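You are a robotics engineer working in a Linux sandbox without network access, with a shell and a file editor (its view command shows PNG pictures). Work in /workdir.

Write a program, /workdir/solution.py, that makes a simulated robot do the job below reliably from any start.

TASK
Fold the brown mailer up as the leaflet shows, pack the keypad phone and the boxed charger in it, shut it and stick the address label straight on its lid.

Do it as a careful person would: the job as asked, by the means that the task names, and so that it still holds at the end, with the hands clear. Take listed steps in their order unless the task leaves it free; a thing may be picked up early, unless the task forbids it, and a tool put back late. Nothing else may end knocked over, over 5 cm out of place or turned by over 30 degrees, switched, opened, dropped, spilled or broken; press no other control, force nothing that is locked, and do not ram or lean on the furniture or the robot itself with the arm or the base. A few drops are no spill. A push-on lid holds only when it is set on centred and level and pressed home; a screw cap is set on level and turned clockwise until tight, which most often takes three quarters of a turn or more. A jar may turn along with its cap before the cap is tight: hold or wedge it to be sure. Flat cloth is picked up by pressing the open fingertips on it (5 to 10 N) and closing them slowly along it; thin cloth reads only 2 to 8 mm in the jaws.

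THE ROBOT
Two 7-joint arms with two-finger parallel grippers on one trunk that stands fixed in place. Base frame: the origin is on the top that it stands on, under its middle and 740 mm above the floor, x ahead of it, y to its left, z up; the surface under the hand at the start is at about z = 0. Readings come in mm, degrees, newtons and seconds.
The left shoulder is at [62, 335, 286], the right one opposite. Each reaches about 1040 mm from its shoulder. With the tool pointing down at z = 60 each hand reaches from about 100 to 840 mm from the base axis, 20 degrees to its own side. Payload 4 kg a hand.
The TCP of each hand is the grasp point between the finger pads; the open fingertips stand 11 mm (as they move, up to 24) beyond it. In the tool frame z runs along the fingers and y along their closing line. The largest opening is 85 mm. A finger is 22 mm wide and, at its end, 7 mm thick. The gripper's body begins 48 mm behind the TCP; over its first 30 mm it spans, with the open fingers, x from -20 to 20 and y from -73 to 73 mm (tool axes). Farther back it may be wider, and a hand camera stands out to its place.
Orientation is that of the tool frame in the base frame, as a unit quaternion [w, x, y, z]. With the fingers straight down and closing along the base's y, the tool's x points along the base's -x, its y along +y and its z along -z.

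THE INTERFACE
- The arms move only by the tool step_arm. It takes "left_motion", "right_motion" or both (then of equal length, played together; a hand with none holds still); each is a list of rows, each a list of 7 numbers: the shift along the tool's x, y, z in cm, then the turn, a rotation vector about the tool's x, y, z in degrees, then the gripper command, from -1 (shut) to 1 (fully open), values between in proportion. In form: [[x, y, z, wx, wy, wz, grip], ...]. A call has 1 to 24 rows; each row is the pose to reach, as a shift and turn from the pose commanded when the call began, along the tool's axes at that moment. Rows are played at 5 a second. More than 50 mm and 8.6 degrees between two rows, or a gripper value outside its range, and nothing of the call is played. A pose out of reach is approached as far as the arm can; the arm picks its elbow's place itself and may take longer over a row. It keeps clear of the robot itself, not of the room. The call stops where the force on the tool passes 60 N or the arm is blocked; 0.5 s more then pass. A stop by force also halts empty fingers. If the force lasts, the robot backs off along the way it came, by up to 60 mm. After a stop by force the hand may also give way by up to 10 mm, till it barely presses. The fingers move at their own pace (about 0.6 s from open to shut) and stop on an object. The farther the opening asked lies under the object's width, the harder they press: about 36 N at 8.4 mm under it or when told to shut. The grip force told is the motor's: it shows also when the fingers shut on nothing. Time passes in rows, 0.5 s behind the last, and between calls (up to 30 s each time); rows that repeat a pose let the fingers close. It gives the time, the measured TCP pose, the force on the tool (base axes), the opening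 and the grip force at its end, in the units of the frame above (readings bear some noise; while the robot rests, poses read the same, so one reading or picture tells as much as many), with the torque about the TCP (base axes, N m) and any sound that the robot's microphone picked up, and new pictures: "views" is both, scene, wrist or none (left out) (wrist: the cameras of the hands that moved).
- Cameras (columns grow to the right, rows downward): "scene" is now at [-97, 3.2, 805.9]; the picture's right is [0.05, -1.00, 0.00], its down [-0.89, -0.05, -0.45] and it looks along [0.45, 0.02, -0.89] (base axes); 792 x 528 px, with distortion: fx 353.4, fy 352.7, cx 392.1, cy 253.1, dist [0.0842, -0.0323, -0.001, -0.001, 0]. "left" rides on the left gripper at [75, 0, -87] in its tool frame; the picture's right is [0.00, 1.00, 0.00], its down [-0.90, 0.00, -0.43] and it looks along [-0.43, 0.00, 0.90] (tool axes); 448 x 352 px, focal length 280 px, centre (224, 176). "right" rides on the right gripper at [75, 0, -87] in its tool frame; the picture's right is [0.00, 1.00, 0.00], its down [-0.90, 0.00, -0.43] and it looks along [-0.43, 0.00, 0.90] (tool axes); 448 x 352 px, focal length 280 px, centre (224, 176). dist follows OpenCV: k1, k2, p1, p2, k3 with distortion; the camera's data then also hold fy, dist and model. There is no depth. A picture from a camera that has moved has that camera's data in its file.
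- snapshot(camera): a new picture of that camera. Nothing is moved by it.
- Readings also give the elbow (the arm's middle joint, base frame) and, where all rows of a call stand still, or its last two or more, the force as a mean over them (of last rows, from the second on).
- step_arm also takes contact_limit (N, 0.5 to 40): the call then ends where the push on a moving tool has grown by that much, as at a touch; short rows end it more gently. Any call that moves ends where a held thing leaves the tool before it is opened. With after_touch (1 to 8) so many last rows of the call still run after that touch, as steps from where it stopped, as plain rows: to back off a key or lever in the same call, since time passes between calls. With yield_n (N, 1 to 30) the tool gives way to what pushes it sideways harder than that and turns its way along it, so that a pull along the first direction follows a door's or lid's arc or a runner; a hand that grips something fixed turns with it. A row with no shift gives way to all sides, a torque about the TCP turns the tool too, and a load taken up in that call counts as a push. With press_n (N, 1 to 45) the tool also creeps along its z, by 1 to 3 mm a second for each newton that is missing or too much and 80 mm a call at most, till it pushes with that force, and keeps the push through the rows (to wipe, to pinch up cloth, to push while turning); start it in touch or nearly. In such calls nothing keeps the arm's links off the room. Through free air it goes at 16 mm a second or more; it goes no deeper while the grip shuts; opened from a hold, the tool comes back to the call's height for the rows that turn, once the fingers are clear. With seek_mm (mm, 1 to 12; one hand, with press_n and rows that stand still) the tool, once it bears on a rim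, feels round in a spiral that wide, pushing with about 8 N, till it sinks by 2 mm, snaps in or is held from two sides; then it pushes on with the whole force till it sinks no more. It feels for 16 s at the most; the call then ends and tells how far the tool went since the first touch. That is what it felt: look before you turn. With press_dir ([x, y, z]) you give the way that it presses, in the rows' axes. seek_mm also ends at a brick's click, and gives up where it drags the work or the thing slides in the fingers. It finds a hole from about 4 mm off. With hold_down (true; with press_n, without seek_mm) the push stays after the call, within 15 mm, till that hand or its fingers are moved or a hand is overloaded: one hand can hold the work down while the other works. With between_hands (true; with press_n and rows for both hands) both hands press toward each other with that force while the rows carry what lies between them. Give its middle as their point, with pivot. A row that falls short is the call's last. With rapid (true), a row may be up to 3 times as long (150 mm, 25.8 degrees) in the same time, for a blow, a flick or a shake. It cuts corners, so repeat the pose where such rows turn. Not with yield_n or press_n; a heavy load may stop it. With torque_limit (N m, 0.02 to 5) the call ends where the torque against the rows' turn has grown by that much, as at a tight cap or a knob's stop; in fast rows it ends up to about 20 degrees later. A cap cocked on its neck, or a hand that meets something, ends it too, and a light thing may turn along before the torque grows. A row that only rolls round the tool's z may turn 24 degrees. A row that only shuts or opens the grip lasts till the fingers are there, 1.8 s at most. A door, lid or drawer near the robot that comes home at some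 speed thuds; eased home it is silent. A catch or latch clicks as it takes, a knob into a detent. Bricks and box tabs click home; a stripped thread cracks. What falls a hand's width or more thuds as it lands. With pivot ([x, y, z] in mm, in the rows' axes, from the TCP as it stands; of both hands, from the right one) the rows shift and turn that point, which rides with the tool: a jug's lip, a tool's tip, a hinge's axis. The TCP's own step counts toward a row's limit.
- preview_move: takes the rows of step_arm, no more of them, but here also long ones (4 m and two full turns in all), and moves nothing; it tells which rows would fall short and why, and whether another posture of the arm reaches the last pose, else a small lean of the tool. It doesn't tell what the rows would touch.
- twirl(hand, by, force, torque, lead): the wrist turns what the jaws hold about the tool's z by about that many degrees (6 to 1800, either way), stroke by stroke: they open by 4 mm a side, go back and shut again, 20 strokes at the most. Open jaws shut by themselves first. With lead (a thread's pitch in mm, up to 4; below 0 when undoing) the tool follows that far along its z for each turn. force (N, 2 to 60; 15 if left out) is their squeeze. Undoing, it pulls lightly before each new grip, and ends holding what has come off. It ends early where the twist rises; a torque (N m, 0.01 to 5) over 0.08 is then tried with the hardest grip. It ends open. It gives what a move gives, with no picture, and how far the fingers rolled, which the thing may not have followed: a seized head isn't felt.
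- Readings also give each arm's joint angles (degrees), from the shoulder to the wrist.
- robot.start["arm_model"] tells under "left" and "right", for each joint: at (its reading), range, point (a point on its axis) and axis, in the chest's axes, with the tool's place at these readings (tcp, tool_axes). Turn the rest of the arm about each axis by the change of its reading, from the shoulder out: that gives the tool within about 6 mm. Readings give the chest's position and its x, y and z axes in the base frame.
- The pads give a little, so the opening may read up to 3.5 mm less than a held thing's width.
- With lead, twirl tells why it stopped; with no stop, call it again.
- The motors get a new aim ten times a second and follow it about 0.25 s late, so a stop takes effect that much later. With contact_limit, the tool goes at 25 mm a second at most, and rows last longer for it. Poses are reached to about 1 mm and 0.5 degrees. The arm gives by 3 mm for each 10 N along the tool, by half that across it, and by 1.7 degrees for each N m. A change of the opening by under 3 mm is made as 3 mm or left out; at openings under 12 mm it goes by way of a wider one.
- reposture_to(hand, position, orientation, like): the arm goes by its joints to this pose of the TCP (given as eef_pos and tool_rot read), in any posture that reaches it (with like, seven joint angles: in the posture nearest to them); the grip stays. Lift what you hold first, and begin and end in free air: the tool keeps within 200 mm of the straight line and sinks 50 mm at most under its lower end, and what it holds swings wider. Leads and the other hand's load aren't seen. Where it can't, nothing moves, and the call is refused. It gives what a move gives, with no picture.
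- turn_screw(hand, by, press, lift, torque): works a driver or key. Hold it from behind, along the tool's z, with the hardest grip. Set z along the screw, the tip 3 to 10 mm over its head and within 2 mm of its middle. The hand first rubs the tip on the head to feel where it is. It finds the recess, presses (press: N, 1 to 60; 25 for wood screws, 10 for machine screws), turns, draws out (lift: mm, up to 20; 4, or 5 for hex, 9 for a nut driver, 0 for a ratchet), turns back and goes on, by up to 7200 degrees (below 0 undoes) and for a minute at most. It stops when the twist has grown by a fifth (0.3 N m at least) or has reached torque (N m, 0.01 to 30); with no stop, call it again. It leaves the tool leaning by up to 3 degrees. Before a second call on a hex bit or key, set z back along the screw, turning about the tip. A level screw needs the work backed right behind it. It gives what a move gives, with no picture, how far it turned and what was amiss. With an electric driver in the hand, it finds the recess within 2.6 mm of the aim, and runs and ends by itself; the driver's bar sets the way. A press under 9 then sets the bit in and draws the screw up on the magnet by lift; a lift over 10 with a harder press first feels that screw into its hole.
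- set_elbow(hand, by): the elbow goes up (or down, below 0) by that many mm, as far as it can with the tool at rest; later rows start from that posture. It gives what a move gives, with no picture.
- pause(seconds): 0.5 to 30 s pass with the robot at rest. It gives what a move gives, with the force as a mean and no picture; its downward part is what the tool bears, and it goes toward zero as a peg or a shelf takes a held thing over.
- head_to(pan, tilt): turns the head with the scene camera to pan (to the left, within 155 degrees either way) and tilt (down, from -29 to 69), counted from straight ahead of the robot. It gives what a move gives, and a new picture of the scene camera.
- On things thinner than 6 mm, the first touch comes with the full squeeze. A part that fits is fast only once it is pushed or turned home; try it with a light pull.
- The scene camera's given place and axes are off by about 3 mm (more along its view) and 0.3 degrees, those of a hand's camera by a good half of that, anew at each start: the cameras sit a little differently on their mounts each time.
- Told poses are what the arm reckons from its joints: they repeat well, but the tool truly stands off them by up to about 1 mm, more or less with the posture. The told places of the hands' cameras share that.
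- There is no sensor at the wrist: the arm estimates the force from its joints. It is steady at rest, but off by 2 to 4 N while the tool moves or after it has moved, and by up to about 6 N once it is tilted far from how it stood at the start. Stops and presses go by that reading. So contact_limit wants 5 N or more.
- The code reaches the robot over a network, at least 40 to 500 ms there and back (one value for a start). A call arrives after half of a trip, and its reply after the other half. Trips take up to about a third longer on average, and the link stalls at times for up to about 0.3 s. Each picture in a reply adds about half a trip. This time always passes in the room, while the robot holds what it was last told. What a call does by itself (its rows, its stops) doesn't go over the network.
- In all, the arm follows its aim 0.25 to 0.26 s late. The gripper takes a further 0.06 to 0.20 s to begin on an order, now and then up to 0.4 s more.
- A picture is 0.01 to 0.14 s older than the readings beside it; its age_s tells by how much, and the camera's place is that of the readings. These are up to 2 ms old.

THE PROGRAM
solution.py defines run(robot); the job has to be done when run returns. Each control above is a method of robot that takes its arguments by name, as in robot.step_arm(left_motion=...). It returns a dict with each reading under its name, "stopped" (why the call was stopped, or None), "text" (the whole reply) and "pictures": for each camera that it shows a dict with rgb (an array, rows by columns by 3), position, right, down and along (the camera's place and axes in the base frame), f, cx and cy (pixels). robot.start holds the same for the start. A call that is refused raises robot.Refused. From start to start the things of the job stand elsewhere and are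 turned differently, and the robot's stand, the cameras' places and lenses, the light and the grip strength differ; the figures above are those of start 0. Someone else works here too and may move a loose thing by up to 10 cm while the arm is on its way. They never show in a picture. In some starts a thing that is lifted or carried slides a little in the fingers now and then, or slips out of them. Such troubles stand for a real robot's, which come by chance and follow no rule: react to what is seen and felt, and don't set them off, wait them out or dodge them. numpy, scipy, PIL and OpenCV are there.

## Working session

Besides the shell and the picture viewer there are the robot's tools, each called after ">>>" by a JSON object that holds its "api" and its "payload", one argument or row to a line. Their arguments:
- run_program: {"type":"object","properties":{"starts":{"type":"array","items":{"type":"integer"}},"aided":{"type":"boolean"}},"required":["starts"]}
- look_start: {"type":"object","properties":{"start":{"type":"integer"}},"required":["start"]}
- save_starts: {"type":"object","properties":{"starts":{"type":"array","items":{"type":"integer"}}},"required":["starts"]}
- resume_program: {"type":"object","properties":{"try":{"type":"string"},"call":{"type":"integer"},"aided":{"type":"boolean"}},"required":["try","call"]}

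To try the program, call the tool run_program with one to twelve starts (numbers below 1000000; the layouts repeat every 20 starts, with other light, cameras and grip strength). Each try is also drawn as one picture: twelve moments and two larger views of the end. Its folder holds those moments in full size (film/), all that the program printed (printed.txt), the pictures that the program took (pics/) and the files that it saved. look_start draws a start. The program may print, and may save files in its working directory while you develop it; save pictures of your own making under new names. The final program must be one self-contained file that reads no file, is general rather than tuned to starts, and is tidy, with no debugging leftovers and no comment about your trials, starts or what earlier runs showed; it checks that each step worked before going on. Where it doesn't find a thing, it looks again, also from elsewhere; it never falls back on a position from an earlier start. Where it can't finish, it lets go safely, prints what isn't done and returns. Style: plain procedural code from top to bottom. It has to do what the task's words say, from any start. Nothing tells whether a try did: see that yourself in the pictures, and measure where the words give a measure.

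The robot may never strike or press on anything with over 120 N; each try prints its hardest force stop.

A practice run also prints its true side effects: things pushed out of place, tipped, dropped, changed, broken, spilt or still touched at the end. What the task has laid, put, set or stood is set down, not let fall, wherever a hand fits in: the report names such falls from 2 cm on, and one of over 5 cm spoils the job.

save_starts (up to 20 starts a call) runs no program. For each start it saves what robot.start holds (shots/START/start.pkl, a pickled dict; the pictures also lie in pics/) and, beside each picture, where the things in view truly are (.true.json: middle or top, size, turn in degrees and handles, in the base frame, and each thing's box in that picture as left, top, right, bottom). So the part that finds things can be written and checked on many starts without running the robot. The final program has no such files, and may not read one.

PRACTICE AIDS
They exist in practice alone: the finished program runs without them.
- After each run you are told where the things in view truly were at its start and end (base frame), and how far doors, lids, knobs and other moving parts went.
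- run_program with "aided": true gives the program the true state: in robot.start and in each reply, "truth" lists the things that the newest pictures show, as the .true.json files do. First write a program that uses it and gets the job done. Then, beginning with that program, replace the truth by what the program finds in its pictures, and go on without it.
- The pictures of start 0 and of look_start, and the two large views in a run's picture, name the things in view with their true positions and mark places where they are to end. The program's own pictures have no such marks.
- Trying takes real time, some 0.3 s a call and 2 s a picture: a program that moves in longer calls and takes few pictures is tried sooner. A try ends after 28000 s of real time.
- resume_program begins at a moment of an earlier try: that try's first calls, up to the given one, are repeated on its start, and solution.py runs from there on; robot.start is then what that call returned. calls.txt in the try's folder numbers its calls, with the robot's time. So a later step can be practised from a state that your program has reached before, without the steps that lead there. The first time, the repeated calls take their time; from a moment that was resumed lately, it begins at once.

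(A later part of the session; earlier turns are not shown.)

>>> {"api": "run_program", "payload": {
  "starts": [223,224,225,226,228,231,233,234,235,236,237,238],
  "aided": true
}}

```text
start 223: the program ran to its end; ended at 712 s after 353 calls; force stops 0; side effects: none; picture: runs/063_start223/film.png
truly, at the start (base frame, mm): brown mailer middle [355.0, -53.0, 2.0], turned -69.0 degrees; keypad phone middle [299.0, 298.0, 8.0], turned -37.0 degrees; brown mailer inside top [359.0, -52.0, 3.0], turned -69.0 degrees; boxed charger middle [102.0, 131.0, 12.0], turned -97.0 degrees; address label middle [252.0, -378.0, 75.0], turned -67.0 degrees; leaflet middle [597.0, 358.0, 133.0], turned -89.0 degrees; brown mailer left lid wing middle [474.0, 111.0, 2.0], turned to 0.0 degrees (shut 90.0, open 0.0); brown mailer left back ear middle [391.0, 88.0, 2.0], turned to 0.0 degrees (shut 90.0, open 0.0); brown mailer right inner wall middle [427.0, -239.0, 2.0], turned to 0.0 degrees (shut 90.0, open 0.0); brown mailer right wall top middle [415.0, -207.0, 2.0], turned to 0.0 degrees (shut 90.0, open 0.0); brown mailer right outer wall middle [402.0, -174.0, 2.0], turned to -0.0 degrees (shut 90.0, open 0.0); brown mailer tuck flap middle [588.0, 37.0, 2.0], turned to -0.0 degrees (shut 90.0, open 0.0); brown mailer right back ear middle [476.0, -134.0, 2.0], turned to 0.0 degrees (shut 90.0, open 0.0); label feeder middle [286.0, -363.0, 38.0], turned -67.0 degrees; brown mailer lid middle [513.0, 8.0, 2.0], turned to -0.0 degrees (shut 90.0, open 0.0); brown mailer left inner wall middle [283.0, 132.0, 2.0], turned to 0.0 degrees (shut 90.0, open 0.0)
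truly, at the end (base frame, mm): keypad phone middle [299.0, 298.0, 8.0], turned -37.0 degrees; boxed charger middle [102.0, 131.0, 12.0], turned -97.0 degrees; address label middle [252.0, -378.0, 75.0], turned -67.0 degrees; brown mailer right lid wing middle [409.0, -278.0, 117.0], turned to 0.2 degrees (shut 90.0, open 0.0); brown mailer tuck flap middle [443.0, -386.0, 180.0], turned to 68.3 degrees (shut 90.0, open 0.0); brown mailer lid middle [418.0, -388.0, 117.0], turned to -0.8 degrees (shut 90.0, open 0.0); brown mailer right wall top middle [466.0, -288.0, 65.0], turned to 86.0 degrees (shut 90.0, open 0.0); label feeder middle [286.0, -363.0, 38.0], turned -67.0 degrees; brown mailer right outer wall middle [465.0, -285.0, 33.0], turned to 89.6 degrees (shut 90.0, open 0.0); brown mailer back wall middle [419.0, -387.0, 33.0], turned to 89.6 degrees (shut 90.0, open 0.0); leaflet middle [597.0, 358.0, 133.0], turned -89.0 degrees; brown mailer front wall middle [527.0, -379.0, 33.0], turned to 90.1 degrees (shut 90.0, open 0.0); brown mailer left outer wall middle [481.0, -481.0, 33.0], turned to 89.6 degrees (shut 90.0, open 0.0)
truly, parts that move: brown mailer left lid wing turns from 90 (shut) to 0 (open) degrees: 0 at the start, 0 to 163.9 on the way, 95.8 at the end; brown mailer left back ear turns from 90 (shut) to 0 (open) degrees: 0 at the start, -52.6 to 158 on the way, 89.5 at the end; brown mailer right inner wall turns from 90 (shut) to 0 (open) degrees: 0 at the start, 0 to 109.2 on the way, 93.3 at the end; brown mailer right wall top turns from 90 (shut) to 0 (open) degrees: 0 at the start, -0.8 to 92.9 on the way, 86 at the end; brown mailer right outer wall turns from 90 (shut) to 0 (open) degrees: -0 at the start, -0 to 90.5 on the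 way, 89.6 at the end; brown mailer tuck flap turns from 90 (shut) to 0 (open) degrees: -0 at the start, -0 to 141.1 on the way, 68.3 at the end; brown mailer right back ear turns from 90 (shut) to 0 (open) degrees: 0 at the start, -52.6 to 167.3 on the way, 89.5 at the end; brown mailer lid turns from 90 (shut) to 0 (open) degrees: -0 at the start, -4.5 to 9.7 on the way, -0.8 at the end
Trying again: a pose was out of reach
Trying again: a pose was out of reach
Stopped: the mailer is not where it was. Not done: folding the other side, placing the mailer, packing the phone, packing the charger, shutting the lid, laying the label, pressing the label, clearing the hands.

start 224: the program ran to its end; ended at 984 s after 535 calls; force stops 0; side effects: none; picture: runs/063_start224/film.png
truly, at the start (base frame, mm): brown mailer middle [258.0, 10.0, 2.0], turned -80.0 degrees; keypad phone middle [281.0, 338.0, 8.0], turned 35.0 degrees; brown mailer inside top [262.0, 11.0, 3.0], turned -80.0 degrees; boxed charger middle [425.0, 373.0, 12.0], turned 54.0 degrees; address label middle [351.0, -319.0, 75.0], turned -78.0 degrees; brown mailer right back ear middle [360.0, -93.0, 2.0], turned to 0.0 degrees (shut 90.0, open 0.0); brown mailer right lid wing middle [443.0, -71.0, 2.0], turned to 0.0 degrees (shut 90.0, open 0.0); brown mailer back wall middle [342.0, 24.0, 2.0], turned to -0.0 degrees (shut 90.0, open 0.0); brown mailer lid middle [425.0, 38.0, 2.0], turned to -0.0 degrees (shut 90.0, open 0.0); brown mailer right outer wall middle [279.0, -118.0, 2.0], turned to -0.0 degrees (shut 90.0, open 0.0); brown mailer right wall top middle [285.0, -153.0, 2.0], turned to 0.0 degrees (shut 90.0, open 0.0); brown mailer right inner wall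 middle [291.0, -186.0, 2.0], turned to 0.0 degrees (shut 90.0, open 0.0); brown mailer tuck flap middle [504.0, 51.0, 2.0], turned to -0.0 degrees (shut 90.0, open 0.0); brown mailer right front ear middle [194.0, -121.0, 2.0], turned to -0.0 degrees (shut 90.0, open 0.0); brown mailer left lid wing middle [407.0, 147.0, 2.0], turned to 0.0 degrees (shut 90.0, open 0.0); brown mailer left back ear middle [321.0, 141.0, 2.0], turned to 0.0 degrees (shut 90.0, open 0.0)
truly, at the end (base frame, mm): address label middle [427.0, 8.0, 64.0], turned -89.0 degrees; label feeder middle [387.0, -311.0, 38.0], turned -78.0 degrees; brown mailer right wall top middle [425.0, 95.0, 65.0], turned to 88.9 degrees (shut 90.0, open 0.0); brown mailer left wall top middle [427.0, -96.0, 65.0], turned to 86.1 degrees (shut 90.0, open 0.0); brown mailer right outer wall middle [425.0, 98.0, 33.0], turned to 89.6 degrees (shut 90.0, open 0.0); brown mailer left outer wall middle [427.0, -99.0, 33.0], turned to 89.6 degrees (shut 90.0, open 0.0); brown mailer left lid wing middle [425.0, -85.0, 39.0], turned to 95.3 degrees (shut 90.0, open 0.0); brown mailer right lid wing middle [424.0, 83.0, 39.0], turned to 98.7 degrees (shut 90.0, open 0.0); brown mailer right inner wall middle [425.0, 91.0, 34.0], turned to 90.5 degrees (shut 90.0, open 0.0); brown mailer left inner wall middle [426.0, -92.0, 34.0], turned to 93.2 degrees (shut 90.0, open 0.0); brown mailer lid middle [425.0, -1.0, 62.0], turned to 91.2 degrees (shut 90.0, open 0.0); brown mailer back wall middle [372.0, -1.0, 33.0], turned to 91.2 degrees (shut 90.0, open 0.0); brown mailer tuck flap middle [477.0, 0.0, 32.0], turned to 88.4 degrees (shut 90.0, open 0.0); brown mailer front wall middle [480.0, 0.0, 33.0], turned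 to 89.2 degrees (shut 90.0, open 0.0); leaflet middle [641.0, 415.0, 133.0], turned -90.0 degrees
truly, parts that move: brown mailer right back ear turns from 90 (shut) to 0 (open) degrees: 0 at the start, -48.2 to 161.7 on the way, 89.5 at the end; brown mailer right lid wing turns from 90 (shut) to 0 (open) degrees: 0 at the start, -0.4 to 169.8 on the way, 98.7 at the end; brown mailer back wall turns from 90 (shut) to 0 (open) degrees: -0 at the start, -0.1 to 153.3 on the way, 91.2 at the end; brown mailer lid turns from 90 (shut) to 0 (open) degrees: -0 at the start, -52.8 to 91.5 on the way, 91.2 at the end; brown mailer right outer wall turns from 90 (shut) to 0 (open) degrees: -0 at the start, -0.1 to 90.5 on the way, 89.6 at the end; brown mailer right wall top turns from 90 (shut) to 0 (open) degrees: 0 at the start, -0.8 to 93.9 on the way, 88.9 at the end; brown mailer right inner wall turns from 90 (shut) to 0 (open) degrees: 0 at the start, 0 to 109.6 on the way, 90.5 at the end; brown mailer tuck flap turns from 90 (shut) to 0 (open) degrees: -0 at the start, -0 to 141.2 on the way, 88.4 at the end
Done.

start 225: the program ran to its end; ended at 900 s after 527 calls; force stops 0; side effects: none; picture: runs/063_start225/film.png
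truly, at the start (base frame, mm): brown mailer middle [344.0, 218.0, 2.0], turned -84.0 degrees; keypad phone middle [167.0, 581.0, 8.0], turned 146.0 degrees; brown mailer inside top [348.0, 219.0, 3.0], turned -84.0 degrees; boxed charger middle [375.0, 647.0, 12.0], turned -42.0 degrees; address label middle [240.0, -131.0, 75.0], turned -54.0 degrees; brown mailer right wall top middle [362.0, 55.0, 2.0], turned to 0.0 degrees (shut 90.0, open 0.0); brown mailer right outer wall middle [358.0, 89.0, 2.0], turned to -0.0 degrees (shut 90.0, open 0.0); brown mailer right inner wall middle [365.0, 20.0, 2.0], turned to 0.0 degrees (shut 90.0, open 0.0); brown mailer right back ear middle [440.0, 109.0, 2.0], turned to 0.0 degrees (shut 90.0, open 0.0); brown mailer right front ear middle [273.0, 91.0, 2.0], turned to -0.0 degrees (shut 90.0, open 0.0); label feeder middle [270.0, -109.0, 38.0], turned -54.0 degrees; brown mailer right lid wing middle [525.0, 127.0, 2.0], turned to 0.0 degrees (shut 90.0, open 0.0); leaflet middle [616.0, 592.0, 133.0], turned -97.0 degrees; brown mailer back wall middle [429.0, 228.0, 2.0], turned to -0.0 degrees (shut 90.0, open 0.0); brown mailer front wall middle [259.0, 209.0, 2.0], turned to 0.0 degrees (shut 90.0, open 0.0); brown mailer lid middle [513.0, 237.0, 2.0], turned to -0.0 degrees (shut 90.0, open 0.0)
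truly, at the end (base frame, mm): address label middle [467.0, -137.0, 65.0], turned -86.0 degrees; brown mailer left wall top middle [474.0, -240.0, 65.0], turned to 88.6 degrees (shut 90.0, open 0.0); brown mailer lid middle [467.0, -145.0, 63.0], turned to 90.2 degrees (shut 90.0, open 0.0); brown mailer left lid wing middle [473.0, -230.0, 40.0], turned to 95.3 degrees (shut 90.0, open 0.0); brown mailer back wall middle [414.0, -149.0, 33.0], turned to 91.2 degrees (shut 90.0, open 0.0); brown mailer left inner wall middle [474.0, -237.0, 34.0], turned to 90.7 degrees (shut 90.0, open 0.0); brown mailer left outer wall middle [474.0, -244.0, 33.0], turned to 89.6 degrees (shut 90.0, open 0.0); label feeder middle [270.0, -109.0, 38.0], turned -54.0 degrees; brown mailer right wall top middle [461.0, -50.0, 65.0], turned to 88.9 degrees (shut 90.0, open 0.0); brown mailer tuck flap middle [519.0, -142.0, 34.0], turned to 89.4 degrees (shut 90.0, open 0.0); brown mailer front wall middle [522.0, -142.0, 33.0], turned to 89.1 degrees (shut 90.0, open 0.0); brown mailer right lid wing middle [461.0, -60.0, 40.0], turned to 92.5 degrees (shut 90.0, open 0.0); brown mailer right inner wall middle [461.0, -54.0, 34.0], turned to 90.5 degrees (shut 90.0, open 0.0); brown mailer right outer wall middle [461.0, -47.0, 33.0], turned to 89.6 degrees (shut 90.0, open 0.0); wide plug middle [376.0, -452.0, 4.0], turned -90.0 degrees; white lead middle [283.0, -473.0, 2.0]
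truly, parts that move: brown mailer right wall top turns from 90 (shut) to 0 (open) degrees: 0 at the start, -0.8 to 94.1 on the way, 88.9 at the end; brown mailer right outer wall turns from 90 (shut) to 0 (open) degrees: -0 at the start, -0 to 90.5 on the way, 89.6 at the end; brown mailer right inner wall turns from 90 (shut) to 0 (open) degrees: 0 at the start, 0 to 109.4 on the way, 90.5 at the end; brown mailer right back ear turns from 90 (shut) to 0 (open) degrees: 0 at the start, -40 to 162.7 on the way, 89.6 at the end; brown mailer right front ear turns from 90 (shut) to 0 (open) degrees: -0 at the start, -2.9 to 163.1 on the way, 89.5 at the end; brown mailer right lid wing turns from 90 (shut) to 0 (open) degrees: 0 at the start, -0.4 to 165.9 on the way, 92.5 at the end; brown mailer back wall turns from 90 (shut) to 0 (open) degrees: -0 at the start, -0.2 to 151.2 on the way, 91.2 at the end; brown mailer front wall turns from 90 (shut) to 0 (open) degrees: 0 at the start, 0 to 136 on the way, 89.1 at the end
Done.

start 226: the program ran to its end; ended at 998 s after 588 calls; force stops 0; side effects: none; picture: runs/063_start226/film.png
truly, at the start (base frame, mm): brown mailer middle [347.0, -177.0, 2.0], turned -128.0 degrees; keypad phone middle [174.0, 26.0, 8.0], turned 175.0 degrees; brown mailer inside top [351.0, -180.0, 3.0], turned -128.0 degrees; boxed charger middle [369.0, 63.0, 12.0], turned -30.0 degrees; address label middle [192.0, -515.0, 75.0], turned -89.0 degrees; brown mailer left outer wall middle [428.0, -75.0, 2.0], turned to -0.0 degrees (shut 90.0, open 0.0); brown mailer left wall top middle [450.0, -48.0, 2.0], turned to 0.0 degrees (shut 90.0, open 0.0); brown mailer left back ear middle [487.0, -137.0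, 2.0], turned to 0.0 degrees (shut 90.0, open 0.0); brown mailer right lid wing middle [412.0, -369.0, 2.0], turned to 0.0 degrees (shut 90.0, open 0.0); brown mailer left inner wall middle [471.0, -21.0, 2.0], turned to 0.0 degrees (shut 90.0, open 0.0); label feeder middle [229.0, -515.0, 38.0], turned -89.0 degrees; brown mailer left front ear middle [355.0, -32.0, 2.0], turned to -0.0 degrees (shut 90.0, open 0.0); brown mailer left lid wing middle [549.0, -196.0, 2.0], turned to 0.0 degrees (shut 90.0, open 0.0); brown mailer back wall middle [415.0, -231.0, 2.0], turned to -0.0 degrees (shut 90.0, open 0.0); brown mailer tuck flap middle [543.0, -333.0, 2.0], turned to -0.0 degrees (shut 90.0, open 0.0); brown mailer right back ear middle [340.0, -323.0, 2.0], turned to 0.0 degrees (shut 90.0, open 0.0)
truly, at the end (base frame, mm): address label middle [363.0, 40.0, 65.0], turned 89.0 degrees; brown mailer right wall top middle [365.0, 125.0, 65.0], turned to 86.6 degrees (shut 90.0, open 0.0); brown mailer right outer wall middle [365.0, 129.0, 33.0], turned to 89.6 degrees (shut 90.0, open 0.0); brown mailer right lid wing middle [364.0, 114.0, 40.0], turned to 98.5 degrees (shut 90.0, open 0.0); brown mailer right inner wall middle [365.0, 122.0, 34.0], turned to 92.7 degrees (shut 90.0, open 0.0); brown mailer left wall top middle [363.0, -65.0, 64.0], turned to 91.4 degrees (shut 90.0, open 0.0); brown mailer left outer wall middle [363.0, -68.0, 33.0], turned to 89.6 degrees (shut 90.0, open 0.0); brown mailer left lid wing middle [363.0, -55.0, 40.0], turned to 95.0 degrees (shut 90.0, open 0.0); brown mailer lid middle [364.0, 30.0, 63.0], turned to 90.5 degrees (shut 90.0, open 0.0); brown mailer left inner wall middle [363.0, -61.0, 33.0], turned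 to 88.0 degrees (shut 90.0, open 0.0); brown mailer front wall middle [419.0, 30.0, 33.0], turned to 89.2 degrees (shut 90.0, open 0.0); brown mailer back wall middle [311.0, 31.0, 33.0], turned to 91.2 degrees (shut 90.0, open 0.0); leaflet middle [624.0, 198.0, 133.0], turned -94.0 degrees; label feeder middle [229.0, -515.0, 38.0], turned -89.0 degrees
truly, parts that move: brown mailer left outer wall turns from 90 (shut) to 0 (open) degrees: -0 at the start, -0 to 90.4 on the way, 89.6 at the end; brown mailer left wall top turns from 90 (shut) to 0 (open) degrees: 0 at the start, 0 to 94.4 on the way, 91.4 at the end; brown mailer left back ear turns from 90 (shut) to 0 (open) degrees: 0 at the start, -40.3 to 157.6 on the way, 89.5 at the end; brown mailer right lid wing turns from 90 (shut) to 0 (open) degrees: 0 at the start, -0.5 to 170.3 on the way, 98.5 at the end; brown mailer left inner wall turns from 90 (shut) to 0 (open) degrees: 0 at the start, 0 to 105.6 on the way, 88 at the end; brown mailer left front ear turns from 90 (shut) to 0 (open) degrees: -0 at the start, -8.2 to 158.3 on the way, 89.5 at the end; brown mailer left lid wing turns from 90 (shut) to 0 (open) degrees: 0 at the start, 0 to 165 on the way, 95 at the end; brown mailer back wall turns from 90 (shut) to 0 (open) degrees: -0 at the start, -0.2 to 151.2 on the way, 91.2 at the end
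Trying again: it found no way there; nothing moved
Done.

start 228: the program ran to its end; ended at 973 s after 521 calls; force stops 0; side effects: none; picture: runs/063_start228/film.png
truly, at the start (base frame, mm): brown mailer middle [434.0, 13.0, 2.0], turned 87.0 degrees; keypad phone middle [169.0, 229.0, 8.0], turned 85.0 degrees; brown mailer inside top [430.0, 14.0, 3.0], turned 87.0 degrees; boxed charger middle [396.0, 405.0, 12.0], turned 147.0 degrees; address label middle [288.0, -317.0, 75.0], turned -65.0 degrees; leaflet middle [622.0, 394.0, 133.0], turned -90.0 degrees; brown mailer left front ear middle [513.0, -109.0, 2.0], turned to -0.0 degrees (shut 90.0, open 0.0); brown mailer left wall top middle [426.0, -151.0, 2.0], turned to 0.0 degrees (shut 90.0, open 0.0); brown mailer left inner wall middle [425.0, -186.0, 2.0], turned to 0.0 degrees (shut 90.0, open 0.0); brown mailer left outer wall middle [428.0, -117.0, 2.0], turned to -0.0 degrees (shut 90.0, open 0.0); brown mailer front wall middle [519.0, 9.0, 2.0], turned to 0.0 degrees (shut 90.0, open 0.0); brown mailer right inner wall middle [443.0, 212.0, 2.0], turned to 0.0 degrees (shut 90.0, open 0.0); brown mailer left back ear middle [344.0, -101.0, 2.0], turned to 0.0 degrees (shut 90.0, open 0.0); label feeder middle [322.0, -302.0, 38.0], turned -65.0 degrees; brown mailer right wall top middle [441.0, 178.0, 2.0], turned to 0.0 degrees (shut 90.0, open 0.0); brown mailer right outer wall middle [440.0, 143.0, 2.0], turned to -0.0 degrees (shut 90.0, open 0.0)
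truly, at the end (base frame, mm): address label middle [414.0, 10.0, 64.0], turned -87.0 degrees; brown mailer right wall top middle [411.0, 99.0, 65.0], turned to 88.0 degrees (shut 90.0, open 0.0); label feeder middle [322.0, -302.0, 38.0], turned -65.0 degrees; brown mailer left wall top middle [418.0, -91.0, 65.0], turned to 85.8 degrees (shut 90.0, open 0.0); brown mailer right outer wall middle [411.0, 103.0, 33.0], turned to 89.6 degrees (shut 90.0, open 0.0); brown mailer right lid wing middle [410.0, 88.0, 39.0], turned to 98.7 degrees (shut 90.0, open 0.0); brown mailer right inner wall middle [411.0, 96.0, 34.0], turned to 91.3 degrees (shut 90.0, open 0.0); brown mailer left outer wall middle [418.0, -94.0, 33.0], turned to 89.6 degrees (shut 90.0, open 0.0); brown mailer left lid wing middle [417.0, -81.0, 39.0], turned to 94.0 degrees (shut 90.0, open 0.0); brown mailer left inner wall middle [418.0, -87.0, 34.0], turned to 93.6 degrees (shut 90.0, open 0.0); brown mailer lid middle [414.0, 4.0, 62.0], turned to 91.3 degrees (shut 90.0, open 0.0); brown mailer back wall middle [361.0, 2.0, 33.0], turned to 91.2 degrees (shut 90.0, open 0.0); brown mailer tuck flap middle [466.0, 6.0, 32.0], turned to 88.3 degrees (shut 90.0, open 0.0); brown mailer front wall middle [469.0, 6.0, 33.0], turned to 89.2 degrees (shut 90.0, open 0.0); leaflet middle [622.0, 394.0, 133.0], turned -90.0 degrees
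truly, parts that move: brown mailer left front ear turns from 90 (shut) to 0 (open) degrees: -0 at the start, -4.4 to 159.1 on the way, 89.5 at the end; brown mailer left wall top turns from 90 (shut) to 0 (open) degrees: 0 at the start, 0 to 92.4 on the way, 85.8 at the end; brown mailer left inner wall turns from 90 (shut) to 0 (open) degrees: 0 at the start, 0 to 109.9 on the way, 93.6 at the end; brown mailer left outer wall turns from 90 (shut) to 0 (open) degrees: -0 at the start, -0 to 90.4 on the way, 89.6 at the end; brown mailer front wall turns from 90 (shut) to 0 (open) degrees: 0 at the start, 0 to 137 on the way, 89.2 at the end; brown mailer right inner wall turns from 90 (shut) to 0 (open) degrees: 0 at the start, 0 to 109.3 on the way, 91.3 at the end; brown mailer left back ear turns from 90 (shut) to 0 (open) degrees: 0 at the start, -46.1 to 158.5 on the way, 89.5 at the end; brown mailer right wall top turns from 90 (shut) to 0 (open) degrees: 0 at the start, -0.8 to 92.7 on the way, 88 at the end
Done.

start 231: the program ran to its end; ended at 1098 s after 571 calls; force stops 0; side effects: none; picture: runs/063_start231/film.png
truly, at the start (base frame, mm): brown mailer middle [255.0, -46.0, 2.0], turned 162.0 degrees; keypad phone middle [199.0, 303.0, 8.0], turned -58.0 degrees; brown mailer inside top [254.0, -50.0, 3.0], turned 162.0 degrees; boxed charger middle [375.0, 196.0, 12.0], turned 139.0 degrees; address label middle [432.0, -353.0, 75.0], turned -67.0 degrees; leaflet middle [617.0, 264.0, 133.0], turned -90.0 degrees; label feeder middle [466.0, -339.0, 38.0], turned -67.0 degrees; brown mailer left inner wall middle [445.0, -106.0, 2.0], turned to 0.0 degrees (shut 90.0, open 0.0); brown mailer left wall top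 middle [412.0, -95.0, 2.0], turned to 0.0 degrees (shut 90.0, open 0.0); brown mailer left back ear middle [343.0, -162.0, 2.0], turned to 0.0 degrees (shut 90.0, open 0.0); brown mailer left outer wall middle [379.0, -85.0, 2.0], turned to -0.0 degrees (shut 90.0, open 0.0); brown mailer left lid wing middle [309.0, -241.0, 2.0], turned to 0.0 degrees (shut 90.0, open 0.0); brown mailer left front ear middle [393.0, -1.0, 2.0], turned to -0.0 degrees (shut 90.0, open 0.0); brown mailer back wall middle [229.0, -127.0, 2.0], turned to -0.0 degrees (shut 90.0, open 0.0); brown mailer lid middle [204.0, -207.0, 2.0], turned to -0.0 degrees (shut 90.0, open 0.0); brown mailer front wall middle [280.0, 35.0, 2.0], turned to 0.0 degrees (shut 90.0, open 0.0)
truly, at the end (base frame, mm): brown mailer middle [354.0, 4.0, 2.0], turned 79.0 degrees; address label middle [356.0, 10.0, 64.0], turned 79.0 degrees; brown mailer right wall top middle [372.0, 98.0, 65.0], turned to 88.3 degrees (shut 90.0, open 0.0); brown mailer left wall top middle [335.0, -89.0, 65.0], turned to 86.4 degrees (shut 90.0, open 0.0); brown mailer right outer wall middle [373.0, 101.0, 33.0], turned to 89.6 degrees (shut 90.0, open 0.0); brown mailer right inner wall middle [371.0, 94.0, 34.0], turned to 91.1 degrees (shut 90.0, open 0.0); brown mailer left outer wall middle [335.0, -93.0, 33.0], turned to 89.6 degrees (shut 90.0, open 0.0); brown mailer left lid wing middle [336.0, -79.0, 39.0], turned to 95.0 degrees (shut 90.0, open 0.0); brown mailer left inner wall middle [336.0, -86.0, 34.0], turned to 92.9 degrees (shut 90.0, open 0.0); label feeder middle [466.0, -339.0, 38.0], turned -67.0 degrees; brown mailer lid middle [353.0, 4.0, 62.0], turned to 91.0 degrees (shut 90.0, open 0.0);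 leaflet middle [617.0, 264.0, 133.0], turned -90.0 degrees; brown mailer front wall middle [407.0, -6.0, 33.0], turned to 89.2 degrees (shut 90.0, open 0.0); brown mailer tuck flap middle [404.0, -6.0, 32.0], turned to 88.6 degrees (shut 90.0, open 0.0); brown mailer back wall middle [301.0, 14.0, 33.0], turned to 91.2 degrees (shut 90.0, open 0.0)
truly, parts that move: brown mailer left inner wall turns from 90 (shut) to 0 (open) degrees: 0 at the start, 0 to 109.3 on the way, 92.9 at the end; brown mailer left wall top turns from 90 (shut) to 0 (open) degrees: 0 at the start, 0 to 90.6 on the way, 86.4 at the end; brown mailer left back ear turns from 90 (shut) to 0 (open) degrees: 0 at the start, -22.1 to 157.3 on the way, 89.5 at the end; brown mailer left outer wall turns from 90 (shut) to 0 (open) degrees: -0 at the start, -0.1 to 90.5 on the way, 89.6 at the end; brown mailer left lid wing turns from 90 (shut) to 0 (open) degrees: 0 at the start, 0 to 163.6 on the way, 95 at the end; brown mailer left front ear turns from 90 (shut) to 0 (open) degrees: -0 at the start, -8.3 to 160.6 on the way, 89.5 at the end; brown mailer back wall turns from 90 (shut) to 0 (open) degrees: -0 at the start, -0.1 to 152.9 on the way, 91.2 at the end; brown mailer lid turns from 90 (shut) to 0 (open) degrees: -0 at the start, -52.9 to 91.4 on the way, 91 at the end
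Done.

start 233: the program ran to its end; ended at 1088 s after 544 calls; force stops 0; side effects: none; picture: runs/063_start233/film.png
truly, at the start (base frame, mm): brown mailer middle [331.0, 19.0, 2.0], turned -179.0 degrees; keypad phone middle [299.0, 226.0, 8.0], turned 157.0 degrees; brown mailer inside top [331.0, 15.0, 3.0], turned -179.0 degrees; boxed charger middle [455.0, 311.0, 12.0], turned -82.0 degrees; address label middle [395.0, -414.0, 75.0], turned -92.0 degrees; brown mailer left lid wing middle [445.0, -147.0, 2.0], turned to 0.0 degrees (shut 90.0, open 0.0); brown mailer left back ear middle [451.0, -62.0, 2.0], turned to 0.0 degrees (shut 90.0, open 0.0); brown mailer lid middle [335.0, -150.0, 2.0], turned to -0.0 degrees (shut 90.0, open 0.0); brown mailer back wall middle [333.0, -66.0, 2.0], turned to -0.0 degrees (shut 90.0, open 0.0); brown mailer left outer wall middle [461.0, 23.0, 2.0], turned to -0.0 degrees (shut 90.0, open 0.0); brown mailer left wall top middle [495.0, 24.0, 2.0], turned to 0.0 degrees (shut 90.0, open 0.0); brown mailer tuck flap middle [337.0, -230.0, 2.0], turned to -0.0 degrees (shut 90.0, open 0.0); brown mailer left front ear middle [447.0, 106.0, 2.0], turned to -0.0 degrees (shut 90.0, open 0.0); brown mailer left inner wall middle [530.0, 24.0, 2.0], turned to 0.0 degrees (shut 90.0, open 0.0); leaflet middle [646.0, 304.0, 133.0], turned -90.0 degrees; brown mailer front wall middle [328.0, 105.0, 2.0], turned to 0.0 degrees (shut 90.0, open 0.0)
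truly, at the end (base frame, mm): address label middle [392.0, 6.0, 64.0], turned 89.0 degrees; brown mailer left wall top middle [393.0, -99.0, 65.0], turned to 86.9 degrees (shut 90.0, open 0.0); brown mailer right wall top middle [394.0, 91.0, 64.0], turned to 91.6 degrees (shut 90.0, open 0.0); brown mailer left outer wall middle [392.0, -102.0, 33.0], turned to 89.6 degrees (shut 90.0, open 0.0); brown mailer left lid wing middle [392.0, -89.0, 39.0], turned to 95.5 degrees (shut 90.0, open 0.0); brown mailer left inner wall middle [393.0, -95.0, 34.0], turned to 92.5 degrees (shut 90.0, open 0.0); brown mailer right outer wall middle [394.0, 95.0, 33.0], turned to 89.6 degrees (shut 90.0, open 0.0); brown mailer right lid wing middle [393.0, 79.0, 40.0], turned to 100.0 degrees (shut 90.0, open 0.0); brown mailer right inner wall middle [394.0, 88.0, 33.0], turned to 87.8 degrees (shut 90.0, open 0.0); brown mailer lid middle [393.0, -4.0, 62.0], turned to 91.0 degrees (shut 90.0, open 0.0); label feeder middle [432.0, -415.0, 38.0], turned -92.0 degrees; brown mailer back wall middle [340.0, -3.0, 33.0], turned to 91.2 degrees (shut 90.0, open 0.0); brown mailer tuck flap middle [445.0, -4.0, 32.0], turned to 88.6 degrees (shut 90.0, open 0.0); brown mailer front wall middle [448.0, -4.0, 33.0], turned to 89.2 degrees (shut 90.0, open 0.0); leaflet middle [646.0, 304.0, 133.0], turned -90.0 degrees
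truly, parts that move: brown mailer left lid wing turns from 90 (shut) to 0 (open) degrees: 0 at the start, 0 to 165.9 on the way, 95.5 at the end; brown mailer left back ear turns from 90 (shut) to 0 (open) degrees: 0 at the start, -27.1 to 158.2 on the way, 89.5 at the end; brown mailer lid turns from 90 (shut) to 0 (open) degrees: -0 at the start, -51.5 to 91.4 on the way, 91 at the end; brown mailer back wall turns from 90 (shut) to 0 (open) degrees: -0 at the start, -0.1 to 147.5 on the way, 91.2 at the end; brown mailer left outer wall turns from 90 (shut) to 0 (open) degrees: -0 at the start, -0 to 90.4 on the way, 89.6 at the end; brown mailer left wall top turns from 90 (shut) to 0 (open) degrees: 0 at the start, 0 to 92.5 on the way, 86.9 at the end; brown mailer tuck flap turns from 90 (shut) to 0 (open) degrees: -0 at the start, -0 to 140 on the way, 88.6 at the end; brown mailer left front ear turns from 90 (shut) to 0 (open) degrees: -0 at the start, -6.2 to 159.9 on the way, 89.5 at the end
Done.

start 234: the program ran to its end; ended at 1070 s after 584 calls; force stops 0; side effects: none; picture: runs/063_start234/film.png
truly, at the start (base frame, mm): brown mailer middle [274.0, -85.0, 2.0], turned -14.0 degrees; keypad phone middle [138.0, 167.0, 8.0], turned -103.0 degrees; brown mailer inside top [275.0, -81.0, 3.0], turned -14.0 degrees; boxed charger middle [465.0, 278.0, 12.0], turned 69.0 degrees; address label middle [422.0, -349.0, 75.0], turned -77.0 degrees; brown mailer tuck flap middle [336.0, 157.0, 2.0], turned to -0.0 degrees (shut 90.0, open 0.0); brown mailer right lid wing middle [423.0, 52.0, 2.0], turned to 0.0 degrees (shut 90.0, open 0.0); brown mailer lid middle [317.0, 79.0, 2.0], turned to -0.0 degrees (shut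 90.0, open 0.0); brown mailer right front ear middle [369.0, -196.0, 2.0], turned to -0.0 degrees (shut 90.0, open 0.0); label feeder middle [458.0, -340.0, 38.0], turned -77.0 degrees; leaflet middle [641.0, 315.0, 133.0], turned -90.0 degrees; brown mailer right wall top middle [434.0, -126.0, 2.0], turned to 0.0 degrees (shut 90.0, open 0.0); brown mailer right inner wall middle [467.0, -135.0, 2.0], turned to 0.0 degrees (shut 90.0, open 0.0); brown mailer right outer wall middle [400.0, -118.0, 2.0], turned to -0.0 degrees (shut 90.0, open 0.0); brown mailer right back ear middle [410.0, -33.0, 2.0], turned to 0.0 degrees (shut 90.0, open 0.0); brown mailer back wall middle [296.0, -2.0, 2.0], turned to -0.0 degrees (shut 90.0, open 0.0)
truly, at the end (base frame, mm): address label middle [422.0, -349.0, 75.0], turned -77.0 degrees; brown mailer right wall top middle [391.0, 108.0, 65.0], turned to 90.1 degrees (shut 90.0, open 0.0); brown mailer lid middle [398.0, 13.0, 63.0], turned to 90.9 degrees (shut 90.0, open 0.0); brown mailer right outer wall middle [391.0, 112.0, 33.0], turned to 89.6 degrees (shut 90.0, open 0.0); brown mailer right inner wall middle [391.0, 105.0, 34.0], turned to 89.2 degrees (shut 90.0, open 0.0); brown mailer right lid wing middle [391.0, 96.0, 40.0], turned to 100.1 degrees (shut 90.0, open 0.0); brown mailer left wall top middle [405.0, -82.0, 65.0], turned to 86.3 degrees (shut 90.0, open 0.0); brown mailer tuck flap middle [449.0, 17.0, 33.0], turned to 88.8 degrees (shut 90.0, open 0.0); brown mailer front wall middle [452.0, 17.0, 33.0], turned to 89.2 degrees (shut 90.0, open 0.0); brown mailer left lid wing middle [403.0, -71.0, 40.0], turned to 95.6 degrees (shut 90.0, open 0.0); brown mailer left inner wall middle [404.0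, -78.0, 34.0], turned to 93.0 degrees (shut 90.0, open 0.0); brown mailer left outer wall middle [405.0, -85.0, 33.0], turned to 89.6 degrees (shut 90.0, open 0.0); brown mailer back wall middle [345.0, 10.0, 33.0], turned to 91.2 degrees (shut 90.0, open 0.0); leaflet middle [641.0, 315.0, 133.0], turned -90.0 degrees; label feeder middle [458.0, -340.0, 38.0], turned -77.0 degrees
truly, parts that move: brown mailer tuck flap turns from 90 (shut) to 0 (open) degrees: -0 at the start, -0 to 142.7 on the way, 88.8 at the end; brown mailer right lid wing turns from 90 (shut) to 0 (open) degrees: 0 at the start, 0 to 171.8 on the way, 100.1 at the end; brown mailer lid turns from 90 (shut) to 0 (open) degrees: -0 at the start, -50.3 to 91.4 on the way, 90.9 at the end; brown mailer right front ear turns from 90 (shut) to 0 (open) degrees: -0 at the start, -6 to 157 on the way, 89.5 at the end; brown mailer right wall top turns from 90 (shut) to 0 (open) degrees: 0 at the start, -1.1 to 93.9 on the way, 90.1 at the end; brown mailer right inner wall turns from 90 (shut) to 0 (open) degrees: 0 at the start, 0 to 108.6 on the way, 89.2 at the end; brown mailer right outer wall turns from 90 (shut) to 0 (open) degrees: -0 at the start, -0.1 to 90.4 on the way, 89.6 at the end; brown mailer right back ear turns from 90 (shut) to 0 (open) degrees: 0 at the start, -45.9 to 163.9 on the way, 89.5 at the end
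Trying again: the fingers did not close on the charger
Trying again: the lid stands ajar
Trying again: the lid stands ajar
Stopped: the lid stands ajar. Not done: shutting the lid, laying the label, pressing the label, clearing the hands.

start 235: the program ran to its end; ended at 1130 s after 559 calls; force stops 0; side effects: none; picture: runs/063_start235/film.png
truly, at the start (base frame, mm): brown mailer middle [488.0, 41.0, 2.0], turned 98.0 degrees; keypad phone middle [457.0, 451.0, 8.0], turned 151.0 degrees; brown mailer inside top [484.0, 41.0, 3.0], turned 98.0 degrees; boxed charger middle [266.0, 268.0, 12.0], turned -125.0 degrees; address label middle [249.0, -249.0, 75.0], turned -86.0 degrees; leaflet middle [641.0, 415.0, 133.0], turned -90.0 degrees; brown mailer back wall middle [404.0, 29.0, 2.0], turned to -0.0 degrees (shut 90.0, open 0.0); brown mailer lid middle [321.0, 16.0, 2.0], turned to -0.0 degrees (shut 90.0, open 0.0); brown mailer left lid wing middle [337.0, -93.0, 2.0], turned to 0.0 degrees (shut 90.0, open 0.0); brown mailer left back ear middle [423.0, -89.0, 2.0], turned to 0.0 degrees (shut 90.0, open 0.0); brown mailer tuck flap middle [241.0, 4.0, 2.0], turned to -0.0 degrees (shut 90.0, open 0.0); brown mailer left outer wall middle [507.0, -87.0, 2.0], turned to -0.0 degrees (shut 90.0, open 0.0); brown mailer right lid wing middle [304.0, 125.0, 2.0], turned to 0.0 degrees (shut 90.0, open 0.0); brown mailer left wall top middle [513.0, -122.0, 2.0], turned to 0.0 degrees (shut 90.0, open 0.0); brown mailer right back ear middle [388.0, 146.0, 2.0], turned to 0.0 degrees (shut 90.0, open 0.0); label feeder middle [286.0, -247.0, 38.0], turned -86.0 degrees
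truly, at the end (base frame, mm): address label middle [412.0, 37.0, 65.0], turned -89.0 degrees; brown mailer right wall top middle [411.0, 124.0, 65.0], turned to 89.8 degrees (shut 90.0, open 0.0); brown mailer right outer wall middle [411.0, 127.0, 33.0], turned to 89.6 degrees (shut 90.0, open 0.0); brown mailer right lid wing middle [411.0, 112.0, 40.0], turned to 99.1 degrees (shut 90.0, open 0.0); label feeder middle [254.0, -255.0, 38.0], turned -61.0 degrees; brown mailer right inner wall middle [411.0, 120.0, 34.0], turned to 89.5 degrees (shut 90.0, open 0.0); brown mailer left wall top middle [413.0, -66.0, 65.0], turned to 87.4 degrees (shut 90.0, open 0.0); brown mailer left outer wall middle [413.0, -70.0, 33.0], turned to 89.6 degrees (shut 90.0, open 0.0); brown mailer left lid wing middle [412.0, -56.0, 40.0], turned to 95.3 degrees (shut 90.0, open 0.0); brown mailer left inner wall middle [413.0, -63.0, 34.0], turned to 91.9 degrees (shut 90.0, open 0.0); brown mailer lid middle [412.0, 29.0, 63.0], turned to 90.5 degrees (shut 90.0, open 0.0); brown mailer back wall middle [359.0, 28.0, 33.0], turned to 91.2 degrees (shut 90.0, open 0.0); brown mailer tuck flap middle [463.0, 29.0, 33.0], turned to 89.1 degrees (shut 90.0, open 0.0); brown mailer front wall middle [466.0, 29.0, 33.0], turned to 89.2 degrees (shut 90.0, open 0.0); leaflet middle [613.0, 429.0, 133.0], turned -99.0 degrees
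truly, parts that move: brown mailer back wall turns from 90 (shut) to 0 (open) degrees: -0 at the start, -0.1 to 153.1 on the way, 91.2 at the end; brown mailer lid turns from 90 (shut) to 0 (open) degrees: -0 at the start, -51 to 91.5 on the way, 90.5 at the end; brown mailer left lid wing turns from 90 (shut) to 0 (open) degrees: 0 at the start, 0 to 163.9 on the way, 95.3 at the end; brown mailer left back ear turns from 90 (shut) to 0 (open) degrees: 0 at the start, -47.5 to 159.2 on the way, 89.5 at the end; brown mailer tuck flap turns from 90 (shut) to 0 (open) degrees: -0 at the start, -0 to 138.8 on the way, 89.1 at the end; brown mailer left outer wall turns from 90 (shut) to 0 (open) degrees: -0 at the start, -0 to 90.5 on the way, 89.6 at the end; brown mailer right lid wing turns from 90 (shut) to 0 (open) degrees: 0 at the start, -0.9 to 170 on the way, 99.1 at the end; brown mailer left wall top turns from 90 (shut) to 0 (open) degrees: 0 at the start, -0.3 to 92.8 on the way, 87.4 at the end
Trying again: the fingers did not close on the charger
Trying again: the label was not where it had been
Done.

start 236: the program ran to its end; ended at 982 s after 581 calls; force stops 1, the hardest at 60 N; side effects: none; picture: runs/063_start236/film.png
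truly, at the start (base frame, mm): brown mailer middle [400.0, 33.0, 2.0], turned -102.0 degrees; keypad phone middle [161.0, 197.0, 8.0], turned -154.0 degrees; brown mailer inside top [404.0, 32.0, 3.0], turned -102.0 degrees; boxed charger middle [180.0, 413.0, 12.0], turned -1.0 degrees; address label middle [179.0, -230.0, 75.0], turned -118.0 degrees; leaflet middle [639.0, 406.0, 133.0], turned -89.0 degrees; brown mailer right back ear middle [457.0, -101.0, 2.0], turned to 0.0 degrees (shut 90.0, open 0.0); brown mailer right outer wall middle [372.0, -94.0, 2.0], turned to -0.0 degrees (shut 90.0, open 0.0); brown mailer right wall top middle [365.0, -128.0, 2.0], turned to 0.0 degrees (shut 90.0, open 0.0); brown mailer right lid wing middle [542.0, -111.0, 2.0], turned to 0.0 degrees (shut 90.0, open 0.0); brown mailer back wall middle [484.0, 15.0, 2.0], turned to -0.0 degrees (shut 90.0, open 0.0); brown mailer right inner wall middle [358.0, -162.0, 2.0], turned to 0.0 degrees (shut 90.0, open 0.0); brown mailer lid middle [566.0, -3.0, 2.0], turned to -0.0 degrees (shut 90.0, open 0.0); brown mailer right front ear middle [293.0, -65.0, 2.0], turned to -0.0 degrees (shut 90.0, open 0.0); brown mailer front wall middle [317.0, 51.0, 2.0], turned to 0.0 degrees (shut 90.0, open 0.0); brown mailer tuck flap middle [644.0, -20.0, 2.0], turned to -0.0 degrees (shut 90.0, open 0.0)
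truly, at the end (base frame, mm): address label middle [414.0, 4.0, 65.0], turned -90.0 degrees; brown mailer left wall top middle [414.0, -98.0, 64.0], turned to 91.2 degrees (shut 90.0, open 0.0); brown mailer right wall top middle [415.0, 93.0, 65.0], turned to 85.6 degrees (shut 90.0, open 0.0); brown mailer left outer wall middle [414.0, -101.0, 33.0], turned to 89.6 degrees (shut 90.0, open 0.0); brown mailer left lid wing middle [413.0, -86.0, 40.0], turned to 97.9 degrees (shut 90.0, open 0.0); brown mailer right outer wall middle [415.0, 96.0, 33.0], turned to 89.6 degrees (shut 90.0, open 0.0); brown mailer left inner wall middle [414.0, -94.0, 33.0], turned to 88.2 degrees (shut 90.0, open 0.0); brown mailer right lid wing middle [414.0, 81.0, 40.0], turned to 98.4 degrees (shut 90.0, open 0.0); brown mailer right inner wall middle [415.0, 89.0, 34.0], turned to 93.7 degrees (shut 90.0, open 0.0); brown mailer left front ear middle [444.0, -98.0, 32.0], turned to 89.5 degrees (shut 90.0, open 0.0); label feeder middle [212.0, -247.0, 38.0], turned -118.0 degrees; brown mailer right front ear middle [446.0, 93.0, 32.0], turned to 89.5 degrees (shut 90.0, open 0.0); brown mailer lid middle [414.0, -2.0, 63.0], turned to 90.5 degrees (shut 90.0, open 0.0); brown mailer back wall middle [361.0, -2.0, 33.0], turned to 91.2 degrees (shut 90.0, open 0.0); brown mailer tuck flap middle [466.0, -3.0, 33.0], turned to 89.1 degrees (shut 90.0, open 0.0); brown mailer front wall middle [469.0, -3.0, 33.0], turned to 89.2 degrees (shut 90.0, open 0.0)
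truly, parts that move: brown mailer right back ear turns from 90 (shut) to 0 (open) degrees: 0 at the start, -53.5 to 166.2 on the way, 89.5 at the end; brown mailer right outer wall turns from 90 (shut) to 0 (open) degrees: -0 at the start, -0 to 90.4 on the way, 89.6 at the end; brown mailer right wall top turns from 90 (shut) to 0 (open) degrees: 0 at the start, -0.8 to 93 on the way, 85.6 at the end; brown mailer right lid wing turns from 90 (shut) to 0 (open) degrees: 0 at the start, 0 to 170.1 on the way, 98.4 at the end; brown mailer back wall turns from 90 (shut) to 0 (open) degrees: -0 at the start, -0.1 to 154.8 on the way, 91.2 at the end; brown mailer right inner wall turns from 90 (shut) to 0 (open) degrees: 0 at the start, 0 to 106.7 on the way, 93.7 at the end; brown mailer lid turns from 90 (shut) to 0 (open) degrees: -0 at the start, -53.4 to 91.5 on the way, 90.5 at the end; brown mailer right front ear turns from 90 (shut) to 0 (open) degrees: -0 at the start, -1.6 to 157.9 on the way, 89.5 at the end
  return _methods._mean(a, axis=axis, dtype=dtype,
  ret = um.true_divide(
Trying again: stopped in row 1 (right hand): the force on the tool passed its limit at 60 N (the readings are from after the stop); the commanded pose is now the measured one
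Done.

start 237: the program ran to its end; ended at 1065 s after 619 calls; force stops 0; side effects: none; picture: runs/063_start237/film.png
truly, at the start (base frame, mm): brown mailer middle [397.0, -177.0, 2.0], turned -111.0 degrees; keypad phone middle [154.0, 209.0, 8.0], turned 18.0 degrees; brown mailer inside top [401.0, -178.0, 3.0], turned -111.0 degrees; boxed charger middle [118.0, -7.0, 12.0], turned 63.0 degrees; address label middle [352.0, -510.0, 75.0], turned -68.0 degrees; leaflet middle [607.0, 208.0, 133.0], turned -86.0 degrees; brown mailer left inner wall middle [469.0, 9.0, 2.0], turned to 0.0 degrees (shut 90.0, open 0.0); label feeder middle [386.0, -497.0, 38.0], turned -68.0 degrees; brown mailer left wall top middle [457.0, -23.0, 2.0], turned to 0.0 degrees (shut 90.0, open 0.0); brown mailer left back ear middle [518.0, -96.0, 2.0], turned to 0.0 degrees (shut 90.0, open 0.0); brown mailer left outer wall middle [444.0, -55.0, 2.0], turned to -0.0 degrees (shut 90.0, open 0.0); brown mailer left lid wing middle [595.0, -135.0, 2.0], turned to 0.0 degrees (shut 90.0, open 0.0); brown mailer left front ear middle [361.0, -36.0, 2.0], turned to -0.0 degrees (shut 90.0, open 0.0); brown mailer right inner wall middle [325.0, -362.0, 2.0], turned to 0.0 degrees (shut 90.0, open 0.0); brown mailer back wall middle [477.0, -208.0, 2.0], turned to -0.0 degrees (shut 90.0, open 0.0); brown mailer right wall top middle [337.0, -330.0, 2.0], turned to 0.0 degrees (shut 90.0, open 0.0)
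truly, at the end (base frame, mm): address label middle [394.0, 13.0, 64.0], turned 91.0 degrees; brown mailer right wall top middle [394.0, 99.0, 65.0], turned to 88.0 degrees (shut 90.0, open 0.0); brown mailer left wall top middle [397.0, -91.0, 65.0], turned to 89.3 degrees (shut 90.0, open 0.0); brown mailer right outer wall middle [394.0, 103.0, 33.0], turned to 89.6 degrees (shut 90.0, open 0.0); brown mailer right lid wing middle [393.0, 87.0, 39.0], turned to 100.1 degrees (shut 90.0, open 0.0); brown mailer right inner wall middle [394.0, 96.0, 34.0], turned to 91.4 degrees (shut 90.0, open 0.0); brown mailer left outer wall middle [397.0, -94.0, 33.0], turned to 89.6 degrees (shut 90.0, open 0.0); brown mailer left lid wing middle [396.0, -81.0, 39.0], turned to 95.1 degrees (shut 90.0, open 0.0); brown mailer left inner wall middle [397.0, -87.0, 34.0], turned to 90.1 degrees (shut 90.0, open 0.0); leaflet middle [607.0, 208.0, 133.0], turned -86.0 degrees; brown mailer lid middle [395.0, 4.0, 62.0], turned to 91.2 degrees (shut 90.0, open 0.0); brown mailer back wall middle [342.0, 3.0, 33.0], turned to 91.2 degrees (shut 90.0, open 0.0); brown mailer tuck flap middle [447.0, 5.0, 32.0], turned to 88.4 degrees (shut 90.0, open 0.0); brown mailer front wall middle [450.0, 5.0, 33.0], turned to 89.2 degrees (shut 90.0, open 0.0); label feeder middle [387.0, -497.0, 38.0], turned -68.0 degrees
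truly, parts that move: brown mailer left inner wall turns from 90 (shut) to 0 (open) degrees: 0 at the start, 0 to 106.9 on the way, 90.1 at the end; brown mailer left wall top turns from 90 (shut) to 0 (open) degrees: 0 at the start, -0.1 to 94.1 on the way, 89.3 at the end; brown mailer left back ear turns from 90 (shut) to 0 (open) degrees: 0 at the start, -49.5 to 157.5 on the way, 89.5 at the end; brown mailer left outer wall turns from 90 (shut) to 0 (open) degrees: -0 at the start, -0 to 90.4 on the way, 89.6 at the end; brown mailer left lid wing turns from 90 (shut) to 0 (open) degrees: 0 at the start, 0 to 164.5 on the way, 95.1 at the end; brown mailer left front ear turns from 90 (shut) to 0 (open) degrees: -0 at the start, -5.4 to 162.4 on the way, 89.5 at the end; brown mailer right inner wall turns from 90 (shut) to 0 (open) degrees: 0 at the start, 0 to 109.1 on the way, 91.4 at the end; brown mailer back wall turns from 90 (shut) to 0 (open) degrees: -0 at the start, -0.1 to 153.7 on the way, 91.2 at the end
Trying again: stopped in row 1 (left hand): the held thing left the tool; the commanded pose is now the measured one
Done.

start 238: the program ran to its end; ended at 1103 s after 583 calls; force stops 0; side effects: none; picture: runs/063_start238/film.png
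truly, at the start (base frame, mm): brown mailer middle [441.0, -66.0, 2.0], turned 104.0 degrees; keypad phone middle [205.0, 146.0, 8.0], turned 143.0 degrees; brown mailer inside top [437.0, -67.0, 3.0], turned 104.0 degrees; boxed charger middle [422.0, 321.0, 12.0], turned 157.0 degrees; address label middle [240.0, -404.0, 75.0], turned -70.0 degrees; brown mailer left wall top middle [480.0, -226.0, 2.0], turned to 0.0 degrees (shut 90.0, open 0.0); brown mailer left inner wall middle [488.0, -260.0, 2.0], turned to 0.0 degrees (shut 90.0, open 0.0); brown mailer left outer wall middle [472.0, -192.0, 2.0], turned to -0.0 degrees (shut 90.0, open 0.0); brown mailer left front ear middle [551.0, -162.0, 2.0], turned to -0.0 degrees (shut 90.0, open 0.0); brown mailer left back ear middle [387.0, -201.0, 2.0], turned to 0.0 degrees (shut 90.0, open 0.0); brown mailer front wall middle [524.0, -46.0, 2.0], turned to 0.0 degrees (shut 90.0, open 0.0); brown mailer left lid wing middle [302.0, -213.0, 2.0], turned to 0.0 degrees (shut 90.0, open 0.0); brown mailer back wall middle [358.0, -86.0, 2.0], turned to -0.0 degrees (shut 90.0, open 0.0); brown mailer right inner wall middle [394.0, 127.0, 2.0], turned to 0.0 degrees (shut 90.0, open 0.0); brown mailer right wall top middle [402.0, 94.0, 2.0], turned to 0.0 degrees (shut 90.0, open 0.0); label feeder middle [274.0, -391.0, 38.0], turned -70.0 degrees
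truly, at the end (base frame, mm): address label middle [396.0, 8.0, 65.0], turned 89.0 degrees; brown mailer right wall top middle [396.0, 97.0, 65.0], turned to 86.4 degrees (shut 90.0, open 0.0); brown mailer left wall top middle [395.0, -93.0, 65.0], turned to 82.0 degrees (shut 90.0, open 0.0); brown mailer right outer wall middle [396.0, 100.0, 33.0], turned to 89.6 degrees (shut 90.0, open 0.0); brown mailer left outer wall middle [395.0, -97.0, 33.0], turned to 89.6 degrees (shut 90.0, open 0.0); brown mailer left lid wing middle [394.0, -83.0, 40.0], turned to 94.3 degrees (shut 90.0, open 0.0); brown mailer right inner wall middle [396.0, 93.0, 34.0], turned to 93.0 degrees (shut 90.0, open 0.0); brown mailer left inner wall middle [395.0, -89.0, 35.0], turned to 97.3 degrees (shut 90.0, open 0.0); label feeder middle [275.0, -391.0, 38.0], turned -70.0 degrees; brown mailer lid middle [395.0, 2.0, 63.0], turned to 90.7 degrees (shut 90.0, open 0.0); brown mailer back wall middle [342.0, 2.0, 33.0], turned to 91.2 degrees (shut 90.0, open 0.0); brown mailer tuck flap middle [447.0, 2.0, 33.0], turned to 88.9 degrees (shut 90.0, open 0.0); brown mailer front wall middle [450.0, 2.0, 33.0], turned to 89.2 degrees (shut 90.0, open 0.0); leaflet middle [642.0, 308.0, 133.0], turned -91.0 degrees
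truly, parts that move: brown mailer left wall top turns from 90 (shut) to 0 (open) degrees: 0 at the start, 0 to 92.9 on the way, 82 at the end; brown mailer left inner wall turns from 90 (shut) to 0 (open) degrees: 0 at the start, 0 to 108.8 on the way, 97.3 at the end; brown mailer left outer wall turns from 90 (shut) to 0 (open) degrees: -0 at the start, -0 to 90.4 on the way, 89.6 at the end; brown mailer left front ear turns from 90 (shut) to 0 (open) degrees: -0 at the start, -3.9 to 160.2 on the way, 89.5 at the end; brown mailer left back ear turns from 90 (shut) to 0 (open) degrees: 0 at the start, -47.1 to 158.3 on the way, 89.5 at the end; brown mailer front wall turns from 90 (shut) to 0 (open) degrees: 0 at the start, 0 to 136.7 on the way, 89.2 at the end; brown mailer left lid wing turns from 90 (shut) to 0 (open) degrees: 0 at the start, 0 to 162.8 on the way, 94.3 at the end; brown mailer back wall turns from 90 (shut) to 0 (open) degrees: -0 at the start, -0.1 to 153 on the way, 91.2 at the end
Trying again: the fold did not set: [('front ear', -1)]
Trying again: it found no way there; nothing moved
Done.
```

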